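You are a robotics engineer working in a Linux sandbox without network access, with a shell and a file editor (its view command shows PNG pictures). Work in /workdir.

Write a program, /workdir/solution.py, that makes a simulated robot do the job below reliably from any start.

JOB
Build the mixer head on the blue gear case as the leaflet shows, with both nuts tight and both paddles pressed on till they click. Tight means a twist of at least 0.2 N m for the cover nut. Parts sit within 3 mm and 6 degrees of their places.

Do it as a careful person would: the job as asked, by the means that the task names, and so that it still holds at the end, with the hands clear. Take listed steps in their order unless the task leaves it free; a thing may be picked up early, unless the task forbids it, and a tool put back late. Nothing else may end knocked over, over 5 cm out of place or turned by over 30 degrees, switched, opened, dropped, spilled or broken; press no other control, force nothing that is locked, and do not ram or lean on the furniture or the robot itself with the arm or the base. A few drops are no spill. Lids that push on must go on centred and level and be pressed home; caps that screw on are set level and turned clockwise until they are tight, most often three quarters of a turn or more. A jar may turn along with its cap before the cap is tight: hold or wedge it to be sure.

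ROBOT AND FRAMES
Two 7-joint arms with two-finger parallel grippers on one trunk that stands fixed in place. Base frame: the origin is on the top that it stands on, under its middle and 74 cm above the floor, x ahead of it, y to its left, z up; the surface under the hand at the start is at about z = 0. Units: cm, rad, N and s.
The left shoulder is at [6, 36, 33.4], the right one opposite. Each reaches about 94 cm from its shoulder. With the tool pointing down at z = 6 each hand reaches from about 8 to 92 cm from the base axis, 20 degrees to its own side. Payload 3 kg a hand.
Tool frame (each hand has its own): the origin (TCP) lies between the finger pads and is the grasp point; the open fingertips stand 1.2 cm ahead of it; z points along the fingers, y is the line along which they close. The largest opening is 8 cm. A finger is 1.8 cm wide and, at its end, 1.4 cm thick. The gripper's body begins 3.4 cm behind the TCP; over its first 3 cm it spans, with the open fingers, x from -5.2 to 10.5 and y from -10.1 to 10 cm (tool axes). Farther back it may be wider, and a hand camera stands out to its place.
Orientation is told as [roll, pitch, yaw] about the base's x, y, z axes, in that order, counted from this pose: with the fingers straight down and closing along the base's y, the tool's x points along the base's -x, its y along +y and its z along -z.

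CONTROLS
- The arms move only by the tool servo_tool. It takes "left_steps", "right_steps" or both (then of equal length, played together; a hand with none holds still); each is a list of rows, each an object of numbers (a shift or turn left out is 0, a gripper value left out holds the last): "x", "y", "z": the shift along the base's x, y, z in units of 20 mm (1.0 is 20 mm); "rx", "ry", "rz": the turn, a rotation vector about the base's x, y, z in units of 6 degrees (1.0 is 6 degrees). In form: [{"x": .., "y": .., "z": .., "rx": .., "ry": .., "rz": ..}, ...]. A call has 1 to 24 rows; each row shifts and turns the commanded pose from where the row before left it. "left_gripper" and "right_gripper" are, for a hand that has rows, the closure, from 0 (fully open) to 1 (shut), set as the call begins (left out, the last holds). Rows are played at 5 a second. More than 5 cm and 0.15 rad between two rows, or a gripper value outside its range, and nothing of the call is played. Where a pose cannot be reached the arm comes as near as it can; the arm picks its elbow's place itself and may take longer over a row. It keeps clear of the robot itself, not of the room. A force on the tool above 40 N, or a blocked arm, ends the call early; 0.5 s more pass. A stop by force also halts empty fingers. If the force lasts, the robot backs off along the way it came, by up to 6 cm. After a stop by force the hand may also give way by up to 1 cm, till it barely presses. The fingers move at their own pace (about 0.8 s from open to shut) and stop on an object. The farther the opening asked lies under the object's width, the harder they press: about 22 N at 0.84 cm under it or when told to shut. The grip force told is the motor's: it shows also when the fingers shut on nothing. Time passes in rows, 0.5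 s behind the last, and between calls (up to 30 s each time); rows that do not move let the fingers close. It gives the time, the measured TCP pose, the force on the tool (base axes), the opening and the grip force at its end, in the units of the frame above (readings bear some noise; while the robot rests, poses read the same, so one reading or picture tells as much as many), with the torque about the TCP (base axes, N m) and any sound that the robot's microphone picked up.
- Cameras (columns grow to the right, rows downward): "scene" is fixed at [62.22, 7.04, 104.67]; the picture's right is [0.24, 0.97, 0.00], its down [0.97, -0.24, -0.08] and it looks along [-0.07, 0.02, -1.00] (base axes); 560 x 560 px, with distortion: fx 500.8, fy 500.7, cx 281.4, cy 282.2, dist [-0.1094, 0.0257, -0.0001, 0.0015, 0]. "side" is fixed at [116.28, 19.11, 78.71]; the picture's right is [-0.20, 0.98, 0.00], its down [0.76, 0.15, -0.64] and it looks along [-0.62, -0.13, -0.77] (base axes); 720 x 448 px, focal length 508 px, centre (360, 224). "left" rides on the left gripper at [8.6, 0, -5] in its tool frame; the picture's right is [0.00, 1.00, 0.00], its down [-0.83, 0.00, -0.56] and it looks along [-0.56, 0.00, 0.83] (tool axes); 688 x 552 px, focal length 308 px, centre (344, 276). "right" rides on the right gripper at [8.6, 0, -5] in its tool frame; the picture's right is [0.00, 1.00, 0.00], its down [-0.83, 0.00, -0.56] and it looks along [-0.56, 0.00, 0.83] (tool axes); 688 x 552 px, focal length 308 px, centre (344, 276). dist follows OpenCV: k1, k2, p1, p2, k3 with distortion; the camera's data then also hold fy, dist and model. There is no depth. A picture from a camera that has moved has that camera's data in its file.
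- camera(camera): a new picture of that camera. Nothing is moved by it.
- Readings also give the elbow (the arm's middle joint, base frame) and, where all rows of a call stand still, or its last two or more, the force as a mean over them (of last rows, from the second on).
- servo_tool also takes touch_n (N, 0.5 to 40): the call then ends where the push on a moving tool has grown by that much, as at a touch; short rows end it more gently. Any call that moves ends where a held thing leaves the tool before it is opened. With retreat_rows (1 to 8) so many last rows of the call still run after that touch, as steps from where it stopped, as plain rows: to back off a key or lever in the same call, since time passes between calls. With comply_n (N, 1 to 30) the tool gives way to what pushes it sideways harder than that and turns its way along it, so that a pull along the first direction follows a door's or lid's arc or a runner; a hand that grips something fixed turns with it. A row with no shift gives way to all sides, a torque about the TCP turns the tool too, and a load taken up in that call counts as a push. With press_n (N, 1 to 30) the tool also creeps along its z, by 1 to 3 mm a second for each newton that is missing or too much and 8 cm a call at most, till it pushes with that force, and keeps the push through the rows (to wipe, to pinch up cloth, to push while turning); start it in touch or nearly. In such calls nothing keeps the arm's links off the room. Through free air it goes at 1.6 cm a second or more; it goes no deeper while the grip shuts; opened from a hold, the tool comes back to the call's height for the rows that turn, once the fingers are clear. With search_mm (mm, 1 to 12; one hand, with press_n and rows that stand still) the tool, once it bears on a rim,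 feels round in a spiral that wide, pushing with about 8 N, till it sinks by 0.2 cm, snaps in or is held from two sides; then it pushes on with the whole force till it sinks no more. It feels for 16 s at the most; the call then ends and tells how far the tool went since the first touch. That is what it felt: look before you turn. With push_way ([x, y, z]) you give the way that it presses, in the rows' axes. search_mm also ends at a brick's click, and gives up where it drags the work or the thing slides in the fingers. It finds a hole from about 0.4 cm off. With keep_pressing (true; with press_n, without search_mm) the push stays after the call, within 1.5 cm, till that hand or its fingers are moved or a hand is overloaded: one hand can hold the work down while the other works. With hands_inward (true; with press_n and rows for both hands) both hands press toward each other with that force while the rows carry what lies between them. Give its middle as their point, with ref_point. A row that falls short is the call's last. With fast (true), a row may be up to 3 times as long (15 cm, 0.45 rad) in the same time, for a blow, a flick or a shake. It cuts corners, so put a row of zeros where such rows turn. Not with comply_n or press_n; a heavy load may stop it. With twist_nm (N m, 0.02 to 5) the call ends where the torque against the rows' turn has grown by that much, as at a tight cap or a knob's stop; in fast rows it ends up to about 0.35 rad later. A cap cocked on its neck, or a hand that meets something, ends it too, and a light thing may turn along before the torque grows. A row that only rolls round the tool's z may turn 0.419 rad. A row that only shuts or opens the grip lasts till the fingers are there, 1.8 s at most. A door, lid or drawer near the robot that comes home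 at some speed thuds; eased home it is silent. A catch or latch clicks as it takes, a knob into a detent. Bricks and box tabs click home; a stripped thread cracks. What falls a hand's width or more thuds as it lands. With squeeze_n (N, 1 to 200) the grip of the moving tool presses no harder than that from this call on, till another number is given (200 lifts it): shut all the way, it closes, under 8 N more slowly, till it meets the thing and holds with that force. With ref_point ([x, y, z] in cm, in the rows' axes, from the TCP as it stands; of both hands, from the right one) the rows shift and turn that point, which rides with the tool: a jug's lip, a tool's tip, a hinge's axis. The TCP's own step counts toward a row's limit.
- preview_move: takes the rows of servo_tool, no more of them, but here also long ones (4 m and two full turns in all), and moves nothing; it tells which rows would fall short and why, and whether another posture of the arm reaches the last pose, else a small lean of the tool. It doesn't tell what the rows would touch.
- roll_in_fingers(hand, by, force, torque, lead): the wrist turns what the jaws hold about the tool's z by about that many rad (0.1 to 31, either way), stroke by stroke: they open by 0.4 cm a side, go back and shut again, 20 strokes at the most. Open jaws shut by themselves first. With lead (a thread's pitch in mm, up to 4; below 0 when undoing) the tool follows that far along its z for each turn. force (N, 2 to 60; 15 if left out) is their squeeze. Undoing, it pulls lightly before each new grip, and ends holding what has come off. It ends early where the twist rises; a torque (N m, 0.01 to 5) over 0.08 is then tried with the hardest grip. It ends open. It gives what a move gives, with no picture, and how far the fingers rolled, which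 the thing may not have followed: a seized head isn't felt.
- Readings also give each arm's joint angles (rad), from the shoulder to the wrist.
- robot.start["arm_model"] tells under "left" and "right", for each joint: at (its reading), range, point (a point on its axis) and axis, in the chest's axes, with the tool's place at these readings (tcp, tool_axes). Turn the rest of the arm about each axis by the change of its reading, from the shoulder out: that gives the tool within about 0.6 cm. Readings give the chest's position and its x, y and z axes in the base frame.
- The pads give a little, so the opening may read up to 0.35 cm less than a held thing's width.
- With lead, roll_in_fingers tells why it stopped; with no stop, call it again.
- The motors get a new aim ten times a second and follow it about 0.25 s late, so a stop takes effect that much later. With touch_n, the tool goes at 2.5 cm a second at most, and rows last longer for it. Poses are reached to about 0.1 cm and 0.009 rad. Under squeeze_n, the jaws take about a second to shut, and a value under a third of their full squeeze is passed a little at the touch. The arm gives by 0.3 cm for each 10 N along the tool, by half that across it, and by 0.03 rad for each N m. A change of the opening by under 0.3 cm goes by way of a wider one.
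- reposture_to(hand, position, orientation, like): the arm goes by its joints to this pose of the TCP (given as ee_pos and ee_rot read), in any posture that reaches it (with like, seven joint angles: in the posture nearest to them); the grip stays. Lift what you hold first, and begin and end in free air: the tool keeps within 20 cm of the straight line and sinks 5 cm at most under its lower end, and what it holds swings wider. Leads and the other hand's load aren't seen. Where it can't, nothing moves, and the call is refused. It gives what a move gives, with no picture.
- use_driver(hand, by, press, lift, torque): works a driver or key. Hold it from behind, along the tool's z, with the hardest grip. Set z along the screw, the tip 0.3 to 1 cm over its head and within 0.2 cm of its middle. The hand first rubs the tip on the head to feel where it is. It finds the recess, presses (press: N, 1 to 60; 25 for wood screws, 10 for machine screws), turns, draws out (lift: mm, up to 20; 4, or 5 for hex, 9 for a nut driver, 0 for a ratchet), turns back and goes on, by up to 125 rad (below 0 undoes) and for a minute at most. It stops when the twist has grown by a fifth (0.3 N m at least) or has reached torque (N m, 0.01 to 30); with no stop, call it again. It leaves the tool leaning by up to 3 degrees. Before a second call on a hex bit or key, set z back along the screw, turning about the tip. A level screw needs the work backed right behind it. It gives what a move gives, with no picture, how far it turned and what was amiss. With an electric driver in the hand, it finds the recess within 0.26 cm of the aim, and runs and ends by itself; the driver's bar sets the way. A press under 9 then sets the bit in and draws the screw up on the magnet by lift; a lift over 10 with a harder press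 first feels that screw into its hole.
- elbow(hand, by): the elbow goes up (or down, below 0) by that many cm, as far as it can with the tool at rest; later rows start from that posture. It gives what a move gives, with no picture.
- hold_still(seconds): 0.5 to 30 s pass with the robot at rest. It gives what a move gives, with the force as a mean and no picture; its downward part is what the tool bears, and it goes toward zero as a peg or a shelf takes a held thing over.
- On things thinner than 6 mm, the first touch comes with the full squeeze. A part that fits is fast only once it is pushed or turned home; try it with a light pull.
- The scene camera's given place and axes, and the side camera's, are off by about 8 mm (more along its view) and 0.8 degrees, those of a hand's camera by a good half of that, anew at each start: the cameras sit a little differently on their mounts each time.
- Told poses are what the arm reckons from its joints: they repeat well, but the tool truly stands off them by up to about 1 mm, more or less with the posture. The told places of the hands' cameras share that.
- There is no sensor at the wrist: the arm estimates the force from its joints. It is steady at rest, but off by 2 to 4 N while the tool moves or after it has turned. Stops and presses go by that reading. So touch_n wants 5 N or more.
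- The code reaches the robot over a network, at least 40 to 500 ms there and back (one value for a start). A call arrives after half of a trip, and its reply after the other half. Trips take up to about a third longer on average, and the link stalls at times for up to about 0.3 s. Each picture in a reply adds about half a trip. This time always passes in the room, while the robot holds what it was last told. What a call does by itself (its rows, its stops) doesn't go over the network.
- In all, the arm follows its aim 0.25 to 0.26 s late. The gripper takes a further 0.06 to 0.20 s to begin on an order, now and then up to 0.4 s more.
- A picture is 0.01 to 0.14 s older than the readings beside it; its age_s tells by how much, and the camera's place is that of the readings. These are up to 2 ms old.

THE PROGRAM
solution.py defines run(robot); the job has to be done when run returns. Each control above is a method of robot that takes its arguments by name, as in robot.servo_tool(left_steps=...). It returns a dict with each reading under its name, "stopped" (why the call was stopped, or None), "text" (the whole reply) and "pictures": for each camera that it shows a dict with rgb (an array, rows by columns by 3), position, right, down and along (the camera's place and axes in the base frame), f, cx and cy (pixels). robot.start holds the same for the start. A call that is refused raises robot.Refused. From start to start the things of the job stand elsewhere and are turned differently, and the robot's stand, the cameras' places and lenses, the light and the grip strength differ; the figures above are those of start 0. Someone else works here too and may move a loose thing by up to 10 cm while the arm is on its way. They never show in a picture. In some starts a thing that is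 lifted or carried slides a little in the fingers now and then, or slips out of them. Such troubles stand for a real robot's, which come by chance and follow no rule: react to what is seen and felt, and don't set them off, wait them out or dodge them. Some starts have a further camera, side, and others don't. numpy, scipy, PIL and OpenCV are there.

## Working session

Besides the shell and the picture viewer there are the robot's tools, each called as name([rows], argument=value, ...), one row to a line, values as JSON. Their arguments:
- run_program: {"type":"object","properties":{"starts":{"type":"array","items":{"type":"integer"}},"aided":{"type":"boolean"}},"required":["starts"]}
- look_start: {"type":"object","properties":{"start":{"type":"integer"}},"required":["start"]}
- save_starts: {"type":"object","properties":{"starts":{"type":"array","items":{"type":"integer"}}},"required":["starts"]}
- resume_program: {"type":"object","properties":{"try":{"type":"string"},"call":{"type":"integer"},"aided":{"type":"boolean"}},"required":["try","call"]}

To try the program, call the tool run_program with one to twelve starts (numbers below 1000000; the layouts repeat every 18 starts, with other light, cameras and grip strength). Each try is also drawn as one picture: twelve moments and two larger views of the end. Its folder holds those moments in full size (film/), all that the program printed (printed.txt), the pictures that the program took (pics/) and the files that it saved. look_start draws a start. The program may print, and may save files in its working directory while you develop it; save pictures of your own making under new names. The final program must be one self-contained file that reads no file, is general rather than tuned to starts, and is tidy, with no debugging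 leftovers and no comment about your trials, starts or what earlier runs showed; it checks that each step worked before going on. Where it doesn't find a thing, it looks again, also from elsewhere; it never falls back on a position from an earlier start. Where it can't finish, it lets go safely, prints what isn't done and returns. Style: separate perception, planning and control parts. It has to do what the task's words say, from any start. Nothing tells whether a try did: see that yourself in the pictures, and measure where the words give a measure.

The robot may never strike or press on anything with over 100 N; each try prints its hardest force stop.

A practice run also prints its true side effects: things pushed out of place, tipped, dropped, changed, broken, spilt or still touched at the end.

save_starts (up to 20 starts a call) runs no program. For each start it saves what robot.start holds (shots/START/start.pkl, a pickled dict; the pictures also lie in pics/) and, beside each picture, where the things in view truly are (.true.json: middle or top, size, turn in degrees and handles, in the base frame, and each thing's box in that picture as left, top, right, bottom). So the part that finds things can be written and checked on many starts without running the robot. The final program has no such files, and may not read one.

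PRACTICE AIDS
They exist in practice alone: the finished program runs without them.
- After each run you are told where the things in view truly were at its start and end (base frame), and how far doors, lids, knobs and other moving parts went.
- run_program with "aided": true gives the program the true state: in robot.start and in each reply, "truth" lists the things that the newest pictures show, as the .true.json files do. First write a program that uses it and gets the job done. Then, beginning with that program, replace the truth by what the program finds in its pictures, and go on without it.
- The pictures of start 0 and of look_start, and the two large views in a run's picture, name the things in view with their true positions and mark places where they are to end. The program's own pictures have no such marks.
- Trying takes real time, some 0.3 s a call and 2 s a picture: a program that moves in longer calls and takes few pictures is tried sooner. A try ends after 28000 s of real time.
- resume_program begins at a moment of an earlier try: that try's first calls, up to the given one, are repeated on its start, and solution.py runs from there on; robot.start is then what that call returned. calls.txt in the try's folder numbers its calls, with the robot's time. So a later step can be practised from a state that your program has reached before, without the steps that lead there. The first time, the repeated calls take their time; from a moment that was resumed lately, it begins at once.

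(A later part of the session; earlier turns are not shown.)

```bash
cd /workdir && wc -l src/*.py && cat src/00_head.py src/10_geometry.py src/20_models.py src/25_kinds.py
```

```text
   16 src/00_head.py
  259 src/10_geometry.py
  114 src/20_models.py
   60 src/25_kinds.py
  205 src/30_edges.py
  110 src/35_search.py
  162 src/40_finder.py
   48 src/45_track.py
   89 src/50_chain.py
  141 src/55_routes.py
  105 src/60_grasps.py
  168 src/70_control.py
  128 src/80_bench.py
  172 src/85_handling.py
  171 src/90_assembly.py
 1948 total
"""Builds the mixer head on the blue gear case, in the order of the leaflet.

The file has five parts: geometry and part models, perception, planning, control, and the job itself.
Lengths are in cm, angles in rad, forces in N. A pose is a 4 x 4 matrix in the base frame unless said otherwise.
"""
import itertools
from contextlib import suppress
from dataclasses import dataclass, field, replace
from functools import cached_property, lru_cache

import cv2
import numpy as np
from scipy.optimize import least_squares
from scipy.spatial import cKDTree
from scipy.spatial.transform import Rotation


# ======================================================================================================================
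# Geometry
# ======================================================================================================================

X, Y, Z = np.eye(3)
TURN = 2 * np.pi


def norm(v):
    return np.sqrt(np.einsum("...i,...i", v, v))


def unit(v):
    v = np.asarray(v, float)
    return v / np.maximum(norm(v), 1e-12)[..., None]


def wrap(angle, period=TURN):
    return (angle + period / 2) % period - period / 2


def rotation(vector):
    vector = np.asarray(vector, float)
    if vector.ndim == 1:
        return cv2.Rodrigues(vector)[0]
    return Rotation.from_rotvec(vector.reshape(-1, 3)).as_matrix().reshape(*vector.shape, 3)


def rotation_vector(matrix):
    return Rotation.from_matrix(matrix[..., :3, :3]).as_rotvec()


def make_pose(position=(0, 0, 0), axes=np.eye(3)):
    pose = np.zeros(np.broadcast_shapes(np.shape(position)[:-1], np.shape(axes)[:-2]) + (4, 4))
    pose[..., :3, :3], pose[..., :3, 3], pose[..., 3, 3] = axes, position, 1
    return pose


def upright(x, y, z=0.0, yaw=0.0):
    return make_pose((x, y, z), rotation(yaw * Z))


def inverse(pose):
    return make_pose(-pose[:3, :3].T @ pose[:3, 3], pose[:3, :3].T)


def apply(pose, points):
    """Points as the pose places them; with a stack of poses, one set of points for each."""
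    origin = pose[:3, 3] if pose.ndim == 2 else pose[..., None, :3, 3]
    return np.asarray(points, float) @ np.swapaxes(pose[..., :3, :3], -1, -2) + origin


def moved(pose, shift=(0, 0, 0), turn=(0, 0, 0), about=None):
    """The pose turned about a point (its own origin if none is given) and then shifted."""
    about = pose[:3, 3] if about is None else np.asarray(about, float)
    turning = rotation(turn)
    return make_pose(about + turning @ (pose[:3, 3] - about) + shift, turning @ pose[:3, :3])


def difference(start, end):
    """The shift and the rotation vector that lead from one pose to the other."""
    return end[:3, 3] - start[:3, 3], rotation_vector(end[:3, :3] @ start[:3, :3].T)


def yaw_of(pose):
    return np.arctan2(pose[1, 0], pose[0, 0])


def tilt_of(pose):
    return np.arccos(np.clip(pose[2, 2], -1, 1))


def heading(angle):
    return np.stack([np.cos(angle), np.sin(angle), np.zeros_like(angle)], -1)


def grid(*axes):
    return np.stack(np.meshgrid(*axes, indexing="ij"), -1).reshape(-1, len(axes))


def along_line(a, b, spacing):
    count = max(1, int(norm(b - a) / spacing + 0.5))
    return a + np.outer((np.arange(count) + 0.5) / count, b - a)


class Section:
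    """A flat figure, bounded by closed loops, kept as a map of the distance from it (below zero inside)."""
    MARGIN = 1.0

    def __init__(self, loops):
        corners = np.vstack(loops)
        self.low, self.high = corners.min(0) - self.MARGIN, corners.max(0) + self.MARGIN
        self.cell = max(0.02, max(self.high - self.low) / 800)
        mask = np.zeros(((self.high - self.low) / self.cell + 2).astype(int)[::-1], np.uint8)
        cv2.fillPoly(mask, [np.round((loop - self.low) / self.cell).astype(np.int32) for loop in loops], 1)
        outside, inside = (cv2.distanceTransform(m, cv2.DIST_L2, 5) for m in (1 - mask, mask))
        self.map = self.cell * (outside - inside)

    def look_up(self, u, v):
        column = np.clip((u - self.low[0]) / self.cell + 0.5, 0, self.map.shape[1] - 1).astype(np.int32)
        row = np.clip((v - self.low[1]) / self.cell + 0.5, 0, self.map.shape[0] - 1).astype(np.int32)
        return self.map[row, column]

    def contains(self, u, v):
        return self.look_up(u, v) < -1.5 * self.cell

    def distance(self, u, v):
        beyond = np.hypot(u - np.clip(u, self.low[0], self.high[0]), v - np.clip(v, self.low[1], self.high[1]))
        within = self.look_up(u, v)
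        return np.where(beyond > 0, np.hypot(within, beyond), within)


class Lathe:
    """A closed (radius, height) profile, swept about an upright axis through `at`."""

    def __init__(self, profile, at=(0, 0)):
        self.profile = np.array(profile, float)
        self.at = np.array([*at, 0.0])
        radius, heights = self.profile[:, 0].max(), self.profile[:, 1]
        self.box = self.at + np.array([[-radius, -radius, heights.min()], [radius, radius, heights.max()]])

    @cached_property
    def section(self):
        return Section([self.profile - np.outer(self.profile[:, 0] == 0, (0.1, 0))])

    def radii(self, points):
        return np.hypot(points[..., 0] - self.at[0], points[..., 1] - self.at[1])

    def contains(self, points):
        return self.section.contains(self.radii(points), points[..., 2])

    def distance(self, points):
        return self.section.distance(self.radii(points), points[..., 2])

    def edges(self, eye, spacing):
        """Yields points and tangents of the circles at the profile's corners and of the outline seen from the eye."""
        for (r, z), (r_next, z_next) in zip(self.profile, np.roll(self.profile, -1, 0)):
            if r == 0:
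                continue
            angles = np.linspace(0, TURN, max(8, int(TURN * r / spacing)), endpoint=False)
            yield self.at + r * heading(angles) + z * Z, heading(angles + TURN / 4)
            if r_next == 0 or abs(z_next - z) < max(0.1, spacing / 2):
                continue
            x, y, height = eye - self.at
            cosine = (r + (r_next - r) * (height - z) / (z_next - z)) / max(np.hypot(x, y), 1e-6)
            for side in (-1, 1) if abs(cosine) < 1 else ():
                out = heading(np.arctan2(y, x) + side * np.arccos(cosine))
                a, b = self.at + r * out + z * Z, self.at + r_next * out + z_next * Z
                yield along_line(a, b, spacing), unit(b - a)


class Prism:
    """A flat figure drawn out between two levels. The columns of `axes` are its two axes and its normal."""

    def __init__(self, loops, low, high, axes=np.eye(3)):
        self.loops = [np.array(loop, float) for loop in loops]
        self.low, self.high, self.axes = low, high, np.array(axes, float)
        corners = np.vstack(self.loops)
        self.box = np.sort(np.array([[*corners.min(0), low], [*corners.max(0), high]]) @ self.axes.T, 0)

    @cached_property
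    def section(self):
        return Section(self.loops)

    def contains(self, points):
        u, v, level = np.moveaxis(points @ self.axes, -1, 0)
        return (level > self.low + 0.02) & (level < self.high - 0.02) & self.section.contains(u, v)

    def distance(self, points):
        u, v, level = np.moveaxis(points @ self.axes, -1, 0)
        aside, above = self.section.distance(u, v), np.maximum(self.low - level, level - self.high)
        return np.where((aside > 0) & (above > 0), np.hypot(aside, above), np.maximum(aside, above))

    def edges(self, eye, spacing):
        """Yields points and tangents of both end faces, of the sharp corners and of the outline seen from the eye."""
        for loop in self.loops:
            sides = np.roll(loop, -1, 0) - loop
            ways, ends = unit(sides), np.cumsum(norm(sides))
            steps = along_line(np.zeros(1), ends[-1:], spacing)[:, 0]
            side = np.searchsorted(ends, steps)
            flat = loop[side] + sides[side] - ways[side] * (ends[side] - steps)[:, None]
            for level in (self.low, self.high):
                yield flat @ self.axes.T[:2] + level * self.axes[:, 2], ways[side] @ self.axes.T[:2]
            sight = (eye @ self.axes)[:2] - loop
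            facing = ways[:, 0] * sight[:, 1] > ways[:, 1] * sight[:, 0]
            sharp = np.sum(ways * np.roll(ways, 1, 0), 1) < 0.3
            levels = along_line(self.low * self.axes[:, 2], self.high * self.axes[:, 2], spacing)
            corners = loop[sharp | (facing != np.roll(facing, 1))] @ self.axes.T[:2]
            yield (corners[:, None] + levels).reshape(-1, 3), self.axes[:, 2]


class Shape:
    """A rigid thing, made up of lathed and drawn-out solids."""

    def __init__(self, *solids):
        self.solids = solids
        self.box = np.array([np.min([s.box[0] for s in solids], 0), np.max([s.box[1] for s in solids], 0)])
        self.middle = self.box.mean(0)
        self.height = self.box[1, 2]
        self.span = norm(self.box[1] - self.middle)

    @cached_property
    def skin(self):
        """Points spread over the shape's edges and sides."""
        points = np.vstack([self.edges(100 * eye, 0.5)[0] for eye in (X, Y)])
        return points[np.unique(np.round(points / (0.25 + self.span / 10) * (1, 1, 3)), axis=0, return_index=True)[1]]

    @cached_property
    def flesh(self):
        """Points spread through the shape's inside."""
        points = np.random.default_rng(0).uniform(*self.box, (3000, 3))
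        return points[self.contains(points)][:150]

    def contains(self, points):
        return np.any([solid.contains(points) for solid in self.solids], 0)

    def distance(self, points):
        return np.min([solid.distance(points) for solid in self.solids], 0)

    def edges(self, eye, spacing):
        pieces = [piece for solid in self.solids for piece in solid.edges(eye, spacing)]
        return np.vstack([p for p, _ in pieces]), np.vstack([np.broadcast_to(t, p.shape) for p, t in pieces])

    def hides(self, points, eye):
        """For each point, whether this shape lies between it and the eye."""
        hidden = np.zeros(len(points), bool)
        rays = unit(eye - points) + 1e-9
        for solid in self.solids:
            crossings = (solid.box[:, None] - points) / rays
            enter = np.maximum(crossings.min(0).max(1), 0.05)
            leave = np.minimum(crossings.max(0).min(1), norm(eye - points))
            hit = np.flatnonzero((leave > enter) & ~hidden)
            if len(hit):
                lengths = leave[hit] - enter[hit]
                steps = np.linspace(0.03, 1, int(np.clip(lengths.max() / 0.12, 6, 40))) ** 1.5
                depths = enter[hit, None] + lengths[:, None] * steps
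                hidden[hit] = solid.contains(points[hit, None] + depths[..., None] * rays[hit, None]).any(1)
        return hidden

    def visible_edges(self, eye, spacing):
        points, tangents = self.edges(eye, spacing)
        seen = ~self.hides(points, eye)
        return points[seen], tangents[seen]


def rectangle(x0, y0, x1, y1, rounding=0.0):
    centres = [(x1 - rounding, y1 - rounding), (x0 + rounding, y1 - rounding),
               (x0 + rounding, y0 + rounding), (x1 - rounding, y0 + rounding)]
    arc = np.linspace(0, TURN / 4, 5 if rounding else 1)
    return np.vstack([centre + rounding * heading(arc + i * TURN / 4)[:, :2] for i, centre in enumerate(centres)])


def toothed(count, flank):
    """The outline of a gear with a tooth on its x axis. The flank lists (radius, half width) from root to tip."""
    flank = np.array(flank)
    tooth = np.vstack([flank * (1, -1), flank[::-1]])
    return np.vstack([tooth @ rotation(i * TURN / count * Z)[:2, :2].T for i in range(count)])


# ======================================================================================================================
# Models of the parts and of the robot. A part's origin is the middle of its foot; its z axis points up when it is fitted.
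# ======================================================================================================================

TEETH = 16
PITCH = 0.125
PINS = [(3.2, 0.0), (-3.2, 0.0)]
STUDS = [(0.0, 4.4), (0.0, -4.4)]


def disc(x, y, radius):
    return np.array([x, y]) + radius * heading(np.linspace(0, TURN, 96, endpoint=False))[:, :2]


def post(radius, low, high, chamfer=0.0, at=(0, 0)):
    shoulder = [(radius, high - chamfer)] if chamfer else []
    return Lathe([(0, low), (radius, low), *shoulder, (radius - chamfer, high), (0, high)], at)


def tube(inner, outer, low, high):
    return Lathe([(inner, low), (outer, low), (outer, high), (inner, high)])


def block(x0, x1, y0, y1, z0, z1):
    return Prism([rectangle(x0, y0, x1, y1)], z0, z1)


def gear_wheel(height):
    return Prism([toothed(TEETH, [(1.36, 0.146), (1.58, 0.138), (1.76, 0.042)])], 0, height)


CASE = Shape(
    Lathe([(0, 2), (6.58, 2), (6.58, 4.2), (5.92, 4.2), (5.89, 5), (5.5, 5), (5.5, 4.2), (5.5, 3), (0, 3)]),
    *[post(0.4, 3, 4.4, 0.08, at) for at in PINS], *[post(0.4, 3, 6.8, 0.1, at) for at in STUDS],
    block(-0.41, 0.41, -0.41, 0.41, 3.28, 4.88), post(1.09, 3, 3.28))
PLATE = Shape(block(-7.97, 7.97, -7.46, 7.46, 0, 0.76),
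              *[post(0.63, 0.76, 1.36, at=at) for at in itertools.product((-6.8, 6.8), (-6.3, 6.3))])
PLATED_CASE = Shape(*CASE.solids, *PLATE.solids)
HOLDER = Shape(block(-3, 3, -6.5, 6.5, 0, 1.2), *[post(0.75, 1.2, 2.4, at=(0, y)) for y in (-3.5, 3.5)])
BUSH = Shape(Lathe([(0.43, 0), (1.07, 0), (1.07, 0.32), (0.68, 0.32), (0.68, 1.51), (0.43, 1.51)]))
SUN = Shape(gear_wheel(1.25), post(0.9, 1.25, 3.7, 0.15))
PLANET = Shape(gear_wheel(1.3), post(1.1, 1.3, 1.54), post(0.8, 1.54, 5.5, 0.15))
RING = Shape(Lathe([(5.98, 0), (6.59, 0), (6.59, 0.79), (6.13, 0.79), (5.98, 0.65)]))
COVER = Shape(
    Prism([disc(0, 0, 6.58), disc(0, 0, 0.96), *[disc(*at, 1.0) for at in PINS], *[disc(*at, 0.6) for at in STUDS]],
          0, 0.84),
    *[Lathe([(0.86, 0.1), (1.05, 0.1), (1.0, 0.84), (0.86, 0.69)], at) for at in PINS],
    *[Lathe([(0.46, 0.1), (0.65, 0.1), (0.6, 0.84), (0.46, 0.69)], at) for at in STUDS], tube(0.96, 1.38, 0.84, 2.24))
NUT = Shape(tube(0.44, 1.17, 0.64, 1.8), tube(0.44, 0.85, 0, 0.64))
SEAL = Shape(Lathe([(0.82, 0.15), (0.95, 0), (1.15, 0), (1.25, 0.12), (1.25, 0.9), (0.82, 0.88)]))
PADDLE = Shape(post(1.13, 0, 2.24, 0.11),
               Prism([rectangle(-2.29, 2.24, 2.29, 7.22, 0.53), rectangle(-1.6, 2.87, 1.6, 6.46, 0.38)], -0.29, 0.29,
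                     np.column_stack([X, Z, Y])))

BOARD = Shape(Prism([[(-9.65, 0), (5.75, 26.5), (5.9, 26.4), (-9.45, 0)]], -21, 21, np.column_stack([Y, Z, X])))
LEAFLET = Shape(Prism([[(-9.65, 0), (5.8, 26.6), (9.65, 0)]], -21, 21, np.column_stack([Y, Z, X])))

TRUNK = Shape(post(5.1, 0, 5.5), post(3.7, 5.5, 8.3), block(-13, 7, -3, 3, 8.3, 10.6), post(2.0, 10.6, 70, at=(-1, 0)))
ARM_STAND = Shape(Lathe([(0, 0), (7.6, 0), (6.2, 14), (6.2, 20), (11, 26), (11, 38), (0, 41)]),
                  Prism([[(4, 6.5), (0, 9.5), (-15.5, 7), (-15.5, -7), (0, -9.5), (4, -6.5)]], 0, 2),
                  block(-13, 0, -6.8, 6.8, 0, 14))
FINGER_TIP = 1.2
FINGER_HALF_WIDTH = 0.9
FULL_OPENING = 8.0
CAMERA = np.array([8.6, 0, -5])


def balls(radius, xs, ys, zs):
    return grid(xs, ys, zs, [radius])


def finger_balls(opening):
    """Balls (x, y, z, radius in the tool frame) that fill both fingers."""
    finger = np.vstack([balls(0.35, (-0.6, 0, 0.6), (0.35, 1.1), (0.85, 0.3, -0.3, -0.9)),
                        balls(0.6, (-0.4, 0.4), (0.6, 1.4), (-1.5,)), balls(0.7, (-0.4, 0.4), (0.7, 1.9), (-2.2, -3))])
    finger[:, 1] += opening / 2
    return np.vstack([finger, finger * (1, -1, 1, 1)])


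HAND_BALLS = np.vstack([
    balls(1.3, (-1.1, 0, 1.1), np.linspace(-9, 9, 15), (-4.6,)), balls(2.9, (0,), np.linspace(-7.5, 7.5, 7), (-8,)),
    balls(1.3, (-4.1,), (-0.6, 0.6), (-5.9, -7.6)), balls(2.3, (9.2,), (0,), (-6.7,)), balls(1.3, (4, 6.3), (0,), (-8.7,)),
    balls(3.0, (0,), (6,), (-13.5,)), balls(4.7, (0,), (0,), (-14, -17.5, -21, -25))])


@lru_cache
def fingers(opening):
    """Both fingers as a shape in the tool frame."""
    side = np.array([(0, 1.15), (1.5, 1.15), (1.6, -0.8), (2.7, -2.2), (2.7, -4.5), (0, -4.5)]) + (opening / 2, 0)
    return Shape(*[Prism([side * (sign, 1)], -0.95, 0.95, np.column_stack([Y, Z, X])) for sign in (1, -1)])


@dataclass(eq=False)
class Thing:
    """A shape at a pose. The arms keep `berth` more distance from it than from other things."""
    shape: Shape
    pose: np.ndarray
    berth: float = 0.0

    @property
    def middle(self):
        return apply(self.pose, self.shape.middle)

    def distance(self, points):
        return self.shape.distance(apply(inverse(self.pose), points))

    def hides(self, points, eye):
        rays, offset = unit(points - eye), self.middle - eye
        hidden = offset @ offset - (rays @ offset) ** 2 < self.shape.span ** 2
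        if hidden.any():
            to_shape = inverse(self.pose)
            hidden[hidden] = self.shape.hides(apply(to_shape, points[hidden]), apply(to_shape, eye))
        return hidden


@dataclass(frozen=True)
class Grip:
    """A way to hold a part. The fingers close level, `width` apart, about a point `offset` from the part's axis."""
    width: float
    tip: float                      # height of the fingertips over the part's foot
    spins: tuple = ()               # turns of the closing line from the part's y axis; any, if none is listed
    offset: float = 0.0
    for_fitting: bool = True


@dataclass(frozen=True, eq=False)
class Kind:
    """A sort of part: how it looks, how it is held and where on the case it belongs."""
    name: str
    shape: Shape
    hues: tuple                     # how much red and blue outweigh green, against the table's grey
    lightness: tuple = (-3, 3)      # its range, as a logarithm against the table's
    period: float = 0.0             # the turn after which it looks the same again; 0 if it is round
    tumbles: tuple = ()             # tilts at which it can come to rest, other than upright
    grips: tuple = ()
    seats: tuple = ()
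    short: float = 0.0              # how far above its seat the hand can bring it straight down
    entry: float = 0.0              # how far above its seat it first meets what it goes on


@dataclass(eq=False)
class Part(Thing):
    kind: Kind = None
    fitted: bool = False


def seats(places, height, yaw=0.0):
    return tuple(upright(*place, height, yaw) for place in places)


TOOTH = TURN / TEETH
MIDDLE = [(0.0, 0.0)]
ACROSS, ALONG = (0, np.pi), (TURN / 4, -TURN / 4)

BUSHES = Kind("bronze bush", BUSH, (0.42, -0.68), tumbles=(1.89, np.pi), grips=(Grip(1.36, 0.45),), seats=seats(PINS, 3.0), entry=1.4)
SUN_GEAR = Kind("sun gear", SUN, (0.03, 0.04), (-3, -0.7), TOOTH, tumbles=(1.93, TURN / 4), grips=(Grip(1.8, 1.5),),
                seats=seats(MIDDLE, 3.3), entry=1.6)
PLANETS = Kind("planet gear", PLANET, (0.04, 0), (-0.8, 3), TOOTH, tumbles=(1.8,), grips=(Grip(1.6, 2.2), Grip(1.6, 3.6)),
               seats=seats(PINS, 3.3, TOOTH / 2), entry=1.25)
SEALING_RING = Kind("sealing ring", RING, (0.08, -0.05), grips=(Grip(0.6, 0.25, offset=6.285),), seats=seats(MIDDLE, 4.2), entry=0.8, short=0.55)
GEAR_COVER = Kind("gear cover", COVER, (0.06, 0), period=np.pi, grips=(Grip(2.8, 1.0),), seats=seats(MIDDLE, 5.0), entry=3.8)
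NUTS = Kind("cover nut", NUT, (0.24, -0.77), tumbles=(TURN / 4, np.pi), grips=(Grip(2.3, 0.7),), seats=seats(STUDS, 5.84), entry=0.96, short=0.7)
SEALS = Kind("shaft seal", SEAL, (0.6, -0.19), tumbles=(TURN / 4,), grips=(Grip(2.45, 0.15),), seats=seats(PINS, 5.84), entry=2.96)
PADDLES = Kind("mixing paddle", PADDLE, (0.03, -0.05), period=np.pi, tumbles=(1.73,),
               grips=(Grip(0.58, 5.7, ACROSS), Grip(4.58, 4.3, ALONG, for_fitting=False)), seats=seats(PINS, 7.2, TOOTH / 2), entry=1.6)
PADDLE_HOLDER = Kind("paddle holder", HOLDER, (-0.3, -0.18), period=np.pi)
STEPS = (BUSHES, SUN_GEAR, PLANETS, SEALING_RING, GEAR_COVER, NUTS, SEALS, PADDLES)


def resting(shape, point, tilt, yaw):
    """The pose of the shape with its middle over the point and its lowest edge level with it."""
    axes = rotation(yaw * Z) @ rotation(tilt * X)
    return make_pose(point - axes @ shape.middle * (1, 1, 0) - (shape.skin @ axes[2]).min() * Z, axes)
```

```bash
cd /workdir && cat src/30_edges.py src/35_search.py
```

```text
# ======================================================================================================================
# Perception
# ======================================================================================================================

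@dataclass
class Outline:
    """The visible edges of a shape in one view: points and tangents on the shape, pixels and normals in the picture."""
    points: np.ndarray
    tangents: np.ndarray
    pixels: np.ndarray
    normals: np.ndarray


class View:
    """A picture, freed of distortion, with the pose of its camera."""
    DIRECTIONS = 8

    def __init__(self, picture):
        self.rgb = np.ascontiguousarray(picture["rgb"][..., :3])
        self.focal = np.array([picture["f"], picture.get("fy", picture["f"])], float)
        self.centre = np.array([picture["cx"], picture["cy"]]) - 0.5
        self.size = np.array(self.rgb.shape[1::-1])
        if np.any(picture.get("dist", 0)):
            matrix = np.array([[self.focal[0], 0, self.centre[0]], [0, self.focal[1], self.centre[1]], [0, 0, 1]])
            self.rgb = cv2.undistort(self.rgb, matrix, np.asarray(picture["dist"], float))
        axes = np.column_stack([picture["right"], picture["down"], picture["along"]])
        self.told = self.pose = make_pose(picture["position"], Rotation.from_matrix(axes).as_matrix())
        self.covered = np.zeros(self.rgb.shape[:2], bool)
        self.screens = []
        self.tool = None
        self._responses = {}

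    @property
    def eye(self):
        return self.pose[:3, 3]

    @cached_property
    def tones(self):
        """The colours on a scale on which edges in the dark count about as much as edges in the light."""
        return cv2.GaussianBlur(20 * np.sqrt(self.rgb.astype(np.float32) + 8), (0, 0), 0.6)

    @cached_property
    def against_table(self):
        """The logarithms of the colours, counted from those of the table."""
        logs = np.log(cv2.GaussianBlur(self.rgb.astype(np.float32), (0, 0), 0.8) + 6)
        pixels = self.project(grid(np.arange(5, 90, 1.5), np.arange(-25, 25, 1.5), [0]))
        samples = logs[self.index(pixels[self.shows(pixels)])]
        samples = samples[np.ptp(samples, axis=1) < 0.3]
        return logs - np.median(samples if len(samples) > 20 else logs.reshape(-1, 3), 0)

    @cached_property
    def hues(self):
        """How much red and blue outweigh green."""
        return self.against_table[..., ::2] - self.against_table[..., 1:2]

    @cached_property
    def lightness(self):
        return self.against_table.mean(-1)

    @cached_property
    def busy(self):
        """From 0 where the picture is plain to 1 on clear edges."""
        return np.clip(self.responses(0).max(0).astype(np.float32) / 100 - 1.3, 0, 1)

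    def gradients(self):
        return [cv2.Sobel(self.tones, cv2.CV_32F, dx, 1 - dx, scale=1 / 8) for dx in (1, 0)]

    @cached_property
    def faint(self):
        """The contrast of an edge that just stands out from the grain."""
        across, down = (g[::3, ::3] for g in self.gradients())
        return max(2.0, 2.8 * float(np.percentile(np.sqrt(np.mean(across ** 2 + down ** 2, -1)), 40)))

    def responses(self, slack):
        """For each edge direction, a map from 0 to 255 of how clearly such an edge passes within `slack` pixels."""
        if slack and slack not in self._responses:
            kernel = cv2.getStructuringElement(cv2.MORPH_ELLIPSE, (2 * slack + 1,) * 2)
            self._responses[slack] = np.array([cv2.dilate(layer, kernel) for layer in self.responses(0)])
        elif slack not in self._responses:
            across, down = self.gradients()
            mean = np.full((1, 3), 1 / 3, np.float32)
            xx, xy, yy = (cv2.transform(m, mean) for m in (across * across, across * down, down * down))
            layers = []
            for c, s, _ in heading(np.arange(self.DIRECTIONS) * np.pi / self.DIRECTIONS).tolist():
                energy = np.maximum(c * c * xx + 2 * c * s * xy + s * s * yy, 0)
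                layers.append(255 * energy / (energy + 4 * np.maximum(xx + yy - energy, 0) + self.faint ** 2))
            self._responses[0] = np.array(layers).astype(np.uint8)
        return self._responses[slack]

    def direction(self, normals):
        return np.round(np.arctan2(normals[..., 1], normals[..., 0]) / np.pi * self.DIRECTIONS).astype(int) % self.DIRECTIONS

    def to_pixels(self, in_camera):
        return in_camera[..., :2] / np.maximum(in_camera[..., 2:], 0.1) * self.focal + self.centre

    def project(self, points):
        return self.to_pixels(apply(inverse(self.pose), points))

    def on_level(self, pixels, height):
        """Where the rays through these pixels meet the level plane at that height."""
        flat = (np.asarray(pixels, float) - self.centre) / self.focal
        rays = flat @ self.pose[:3, :2].T + self.pose[:3, 2]
        return self.eye + rays * (height - self.eye[2]) / np.minimum(rays[..., 2:], -1e-3)

    def index(self, pixels):
        whole = np.clip(pixels + 0.5, 0, self.size - 1).astype(np.int32)
        return whole[..., 1], whole[..., 0]

    def cover(self, centres, radii):
        """Blanks out what these balls hide."""
        mask = self.covered.astype(np.uint8)
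        for centre, radius in zip(apply(inverse(self.pose), centres), radii):
            if centre[2] > radius:
                cv2.circle(mask, self.to_pixels(centre).astype(int).tolist(), int(radius * self.focal[0] / centre[2]), 1, -1)
        self.covered = mask.astype(bool)

    def shows(self, pixels):
        return np.all((pixels > 2) & (pixels < self.size - 3), -1) & ~self.covered[self.index(pixels)]

    def sees(self, points, screens=()):
        seen = self.shows(self.project(points))
        for screen in (*self.screens, *screens):
            seen[seen] = ~screen.hides(points[seen], self.eye)
        return seen

    def outline(self, shape, in_camera, spacing=2.0, screens=()):
        """The shape's edges, `spacing` pixels apart, as far as the screening things leave them in sight."""
        eye = inverse(in_camera)[:3, 3]
        points, tangents = shape.visible_edges(eye, spacing * norm(eye - shape.middle) / self.focal[0])
        pixels = self.to_pixels(apply(in_camera, points))
        seen = self.sees(apply(self.pose @ in_camera, points), screens)
        points, tangents, pixels = points[seen], tangents[seen], pixels[seen]
        ways = unit(self.to_pixels(apply(in_camera, points + 0.01 * tangents)) - pixels)
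        return Outline(points, tangents, pixels, ways[:, ::-1] * (1, -1))

    def nearest_edges(self, outline, reach):
        """For each point of the outline, the offset along its normal of the likeliest edge, and how clear that is."""
        if not len(outline.pixels):
            return np.zeros(0), np.zeros(0)
        offsets = np.arange(-reach - 1, reach + 1.1, 0.5)
        taps = (outline.pixels[:, None, None] + offsets[:, None] * outline.normals[:, None, None]
                + np.array([-1, 0, 1])[:, None, None] * (outline.normals[:, ::-1] * (1, -1))[:, None, None])
        samples = cv2.remap(self.tones, taps.reshape(len(taps), -1, 2).astype(np.float32), None, cv2.INTER_LINEAR,
                            borderMode=cv2.BORDER_REPLICATE).reshape(*taps.shape[:3], 3)
        profile = samples.mean(1)
        across = np.mean((profile[:, 2:] - profile[:, :-2]) ** 2, -1)
        sideways = np.mean((samples[:, 2, 2:-2] - samples[:, 0, 2:-2]) ** 2, -1) / 4
        before, here, after = np.sqrt([across[:, :-2], across[:, 1:-1], across[:, 2:]])
        clear = ((here > before) & (here >= after)) * here ** 2 / (here ** 2 + 4 * sideways + self.faint ** 2)
        merit = clear * np.sqrt(here) * np.exp(-(offsets[2:-2] / reach) ** 2 * 1.5)
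        best = np.arange(len(merit)), merit.argmax(1)
        bend = np.maximum(2 * here[best] - before[best] - after[best], 1e-6)
        return offsets[2:-2][best[1]] + np.clip(0.25 * (after[best] - before[best]) / bend, -0.5, 0.5), clear[best]


def adjust(terms, doubts, reaches, start=None):
    """Finds the parameters that lay model edges on picture edges.

    Each term is (view, shape, function from the parameters to the shape's pose in that camera, screens). The doubts
    tell how far from zero each parameter is expected to lie; the reaches, how far edges are sought in each round.
    """
    doubts = np.asarray(doubts, float)
    free = np.flatnonzero(doubts)
    values = np.zeros(len(doubts)) if start is None else np.array(start, float)
    for reach in reaches:
        slopes, offsets, clarity = [], [], []
        for view, shape, pose_of, screens in terms:
            outline = view.outline(shape, pose_of(values), 2.0 if reach < 3 else 3.5, screens)
            found = view.nearest_edges(outline, reach)
            nudged = [view.to_pixels(apply(pose_of(values + 1e-5 * step), outline.points))
                      for step in np.eye(len(values))[free]]
            slopes.append(np.sum((np.array(nudged) - outline.pixels) * outline.normals, -1).T / 1e-5)
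            offsets.append(found[0])
            clarity.append(found[1])
        slopes, offsets, clarity = np.vstack(slopes), np.concatenate(offsets), np.concatenate(clarity)
        step = np.zeros(len(free))
        for scale in (0.6 * reach, 0.4 * reach, 0.3 * reach, 0.3 * reach):
            weights = 0.2 * clarity ** 2 / (1 + ((offsets - slopes @ step) / scale) ** 2) ** 2
            step = np.linalg.solve((slopes.T * weights) @ slopes + np.diag(doubts[free] ** -2),
                                   (slopes.T * weights) @ offsets - values[free] / doubts[free] ** 2)
        values[free] += step
    return values


def refine(shape, pose, views, doubts, reaches=(5, 3, 2, 1.5, 1.5), screens=(), frame=None):
    """Improves a pose by shifts along and turns about the axes of `frame` (the base's, at the shape, by default)."""
    frame = make_pose(pose[:3, 3]) if frame is None else frame
    in_frame = inverse(frame) @ pose

    def placer(before):
        return lambda values: before @ make_pose(values[:3], rotation(values[3:])) @ in_frame

    terms = [(view, shape, placer(inverse(view.pose) @ frame), screens) for view in views]
    return placer(frame)(adjust(terms, doubts, reaches))


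def support(shape, pose, views, screens=()):
    """The share of the shape's visible edges that the pictures bear out."""
    shares = [np.zeros(1)]
    for view in views:
        offsets, clarity = view.nearest_edges(view.outline(shape, inverse(view.pose) @ pose, 2.0, screens), 1.5)
        shares.append(clarity * np.exp(-0.5 * offsets ** 2))
    return float(np.concatenate(shares).mean())



def search(shape, poses, shifts, views, slack, screens=()):
    """Scores each pose at each shift by how well its edges meet the pictures', give or take `slack` cm."""
    hits, counts = np.zeros((len(poses), len(shifts))), np.zeros((len(poses), 1))
    middle = apply(poses[0], shape.middle)
    for view in views:
        to_camera = inverse(view.pose)
        scale = view.focal[0] / norm(view.eye - middle)
        responses = view.responses(int(np.clip(slack * scale + 0.5, 0, 5)))
        offsets = (shifts @ view.pose[:3, :3]).T[..., None].astype(np.float32)
        samples = np.vstack([apply(pose, shape.flesh[:30]) for pose in poses])
        in_the_way = [screen for screen in screens if screen.hides(samples, view.eye).any()]
        for i, pose in enumerate(poses):
            outline = view.outline(shape, to_camera @ pose, max(2.5, shape.span * scale / 10), in_the_way)
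            x, y, depth = apply(to_camera @ pose, outline.points).T[:, None].astype(np.float32) + offsets
            column, row = (np.clip(side / depth * float(focal) + float(centre + 0.5), 0, int(size) - 1).astype(np.int32)
                           for side, focal, centre, size in zip((x, y), view.focal, view.centre, view.size))
            hits[i] += responses[view.direction(outline.normals), row, column].sum(1) / 255
            counts[i] += len(outline.points)
    return hits / (counts + 10)


def best_match(shape, poses, radius, step, views, screens=()):
    """The best of the poses when each may shift level by up to `radius`, and its score."""
    line = np.arange(-round(radius / step), round(radius / step) + 1) * step
    shifts = grid(line, line, [0])
    shifts = shifts[norm(shifts) <= radius + step / 2]
    scores = search(shape, poses, shifts, views, step / 2, screens)
    pose, shift = np.unravel_index(scores.argmax(), scores.shape)
    return moved(poses[pose], shifts[shift]), scores.max()


def find_blue(view):
    """Where the picture shows a blue patch as large as the case, or None."""
    xs, ys = np.arange(10, 95, 0.5), np.arange(-60, 60, 0.5)
    points = grid(xs, ys, [3.5])
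    pixels = view.project(points)
    blue = np.clip((view.hues[view.index(pixels)] @ (-0.5, 1) - 0.1) / 0.15, 0, 1) * view.shows(pixels)
    kernel = cv2.getStructuringElement(cv2.MORPH_ELLIPSE, (27, 27)).astype(float)
    filling = cv2.filter2D(blue.reshape(len(xs), len(ys)), -1, kernel / kernel.sum())
    return points[filling.argmax()] * (1, 1, 0) if filling.max() > 0.4 else None


def find_leaflet(view, case):
    """The pose of the printed board that faces the case, or None."""
    def on_board(across, up):
        return grid(across, up, [0]) @ np.array([[21, 0, 0], [0, 15.4, 26.5], [0, 0, 0]]) - 9.65 * Y

    wide, high = np.linspace(-0.95, 0.95, 16), np.linspace(0.03, 0.97, 12)
    rims = [on_board(wide, [0]), on_board(wide, [1]), on_board([-1], high), on_board([1], high)]
    face = on_board(wide[1::2], high[1::2])
    paper = cv2.dilate(((view.hues @ (1, -1) > 0.12) & (view.lightness > 0)).astype(np.uint8), np.ones((7, 7), np.uint8))
    printed = cv2.dilate(view.busy, np.ones((13, 13), np.uint8))
    responses = view.responses(4)
    best, found = 0.4, None
    for yaw in np.arange(0, TURN, 0.04):
        axes = rotation(yaw * Z)
        places = case + grid(np.arange(-30, 30, 1.2), np.arange(18, 50, 1.2), [0]) @ axes.T
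        tallies = []
        for points in (*rims, face):
            pixels = view.project(places[:, None] + points @ axes.T)
            shown, index = view.shows(pixels), view.index(pixels)
            direction = view.direction((pixels[:, -1:] - pixels[:, :1])[..., ::-1] * (1, -1))
            marks = paper[index] * printed[index] if points is face else (responses[(direction, *index)] / 255) ** 2
            tallies.append(np.mean(np.where(shown, marks, 0.4), 1))
        scores = np.sqrt(np.mean(tallies[:4], 0) * tallies[4])
        if scores.max() > best:
            best, found = scores.max(), make_pose(places[scores.argmax()], axes)
    return None if found is None else refine(BOARD, found, [view], [1, 1, 0, 0, 0, 0.05], (7, 5, 3))


def fit_case(pose, view):
    """The case as a camera sees it whose true place isn't known yet."""
    sight = apply(pose, CASE.middle) - view.eye
    poses = [moved(pose, share * sight) for share in np.arange(-0.08, 0.09, 0.01)]
    pose, _ = best_match(PLATED_CASE, poses, 1.2, 0.15, [view])
    fits = [refine(PLATED_CASE, moved(pose, share * sight), [view], [0.5, 0.5, 0.6, 0.01, 0.01, 0.04])
            for share in (-0.015, 0, 0.015)]
    return max(fits, key=lambda fit: support(PLATED_CASE, fit, [view]))


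def find_case(near, view):
    """The pose of the case from one close picture, or None."""
    pose, _ = best_match(PLATED_CASE, [upright(*near[:2], 0, yaw) for yaw in np.arange(0, np.pi, 0.06)], 6, 0.4, [view])
    fits = [fit_case(pose @ upright(0, 0, 0, turn), view) for turn in (0, TURN / 4)]
    best = max(fits, key=lambda fit: support(PLATED_CASE, fit, [view]))
    return best if support(CASE, best, [view]) > 0.4 else None


def calibrate(views, case, mount_doubts, case_doubts):
    """How a camera truly sits on its mount, and the pose of the case, from pictures of the case."""
    def mount_of(values):
        return make_pose(values[:3], rotation(values[3:6]))

    def case_of(values):
        return upright(*(case[:2, 3] + values[6:8]), 0, yaw_of(case) + values[8])

    def placer(view):
        return lambda values: inverse(view.told @ mount_of(values)) @ case_of(values)

    def misfits(shares):
        return np.r_[shares, np.ravel([apply(placer(view)(shares * doubts), CASE.skin) - apply(fit, CASE.skin)
                                       for view, fit in zip(views, fits)])]

    doubts = np.r_[mount_doubts, case_doubts]
    fits = [inverse(view.pose) @ fit_case(best_match(PLATED_CASE, [case], 5, 0.4, [view])[0], view) for view in views]
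    rough = least_squares(misfits, np.zeros(9), loss="soft_l1").x * doubts
    values = adjust([(view, CASE, placer(view), ()) for view in views], doubts, (4, 3, 2, 1.5, 1.5, 1.5), rough)
    return mount_of(values), case_of(values)
```

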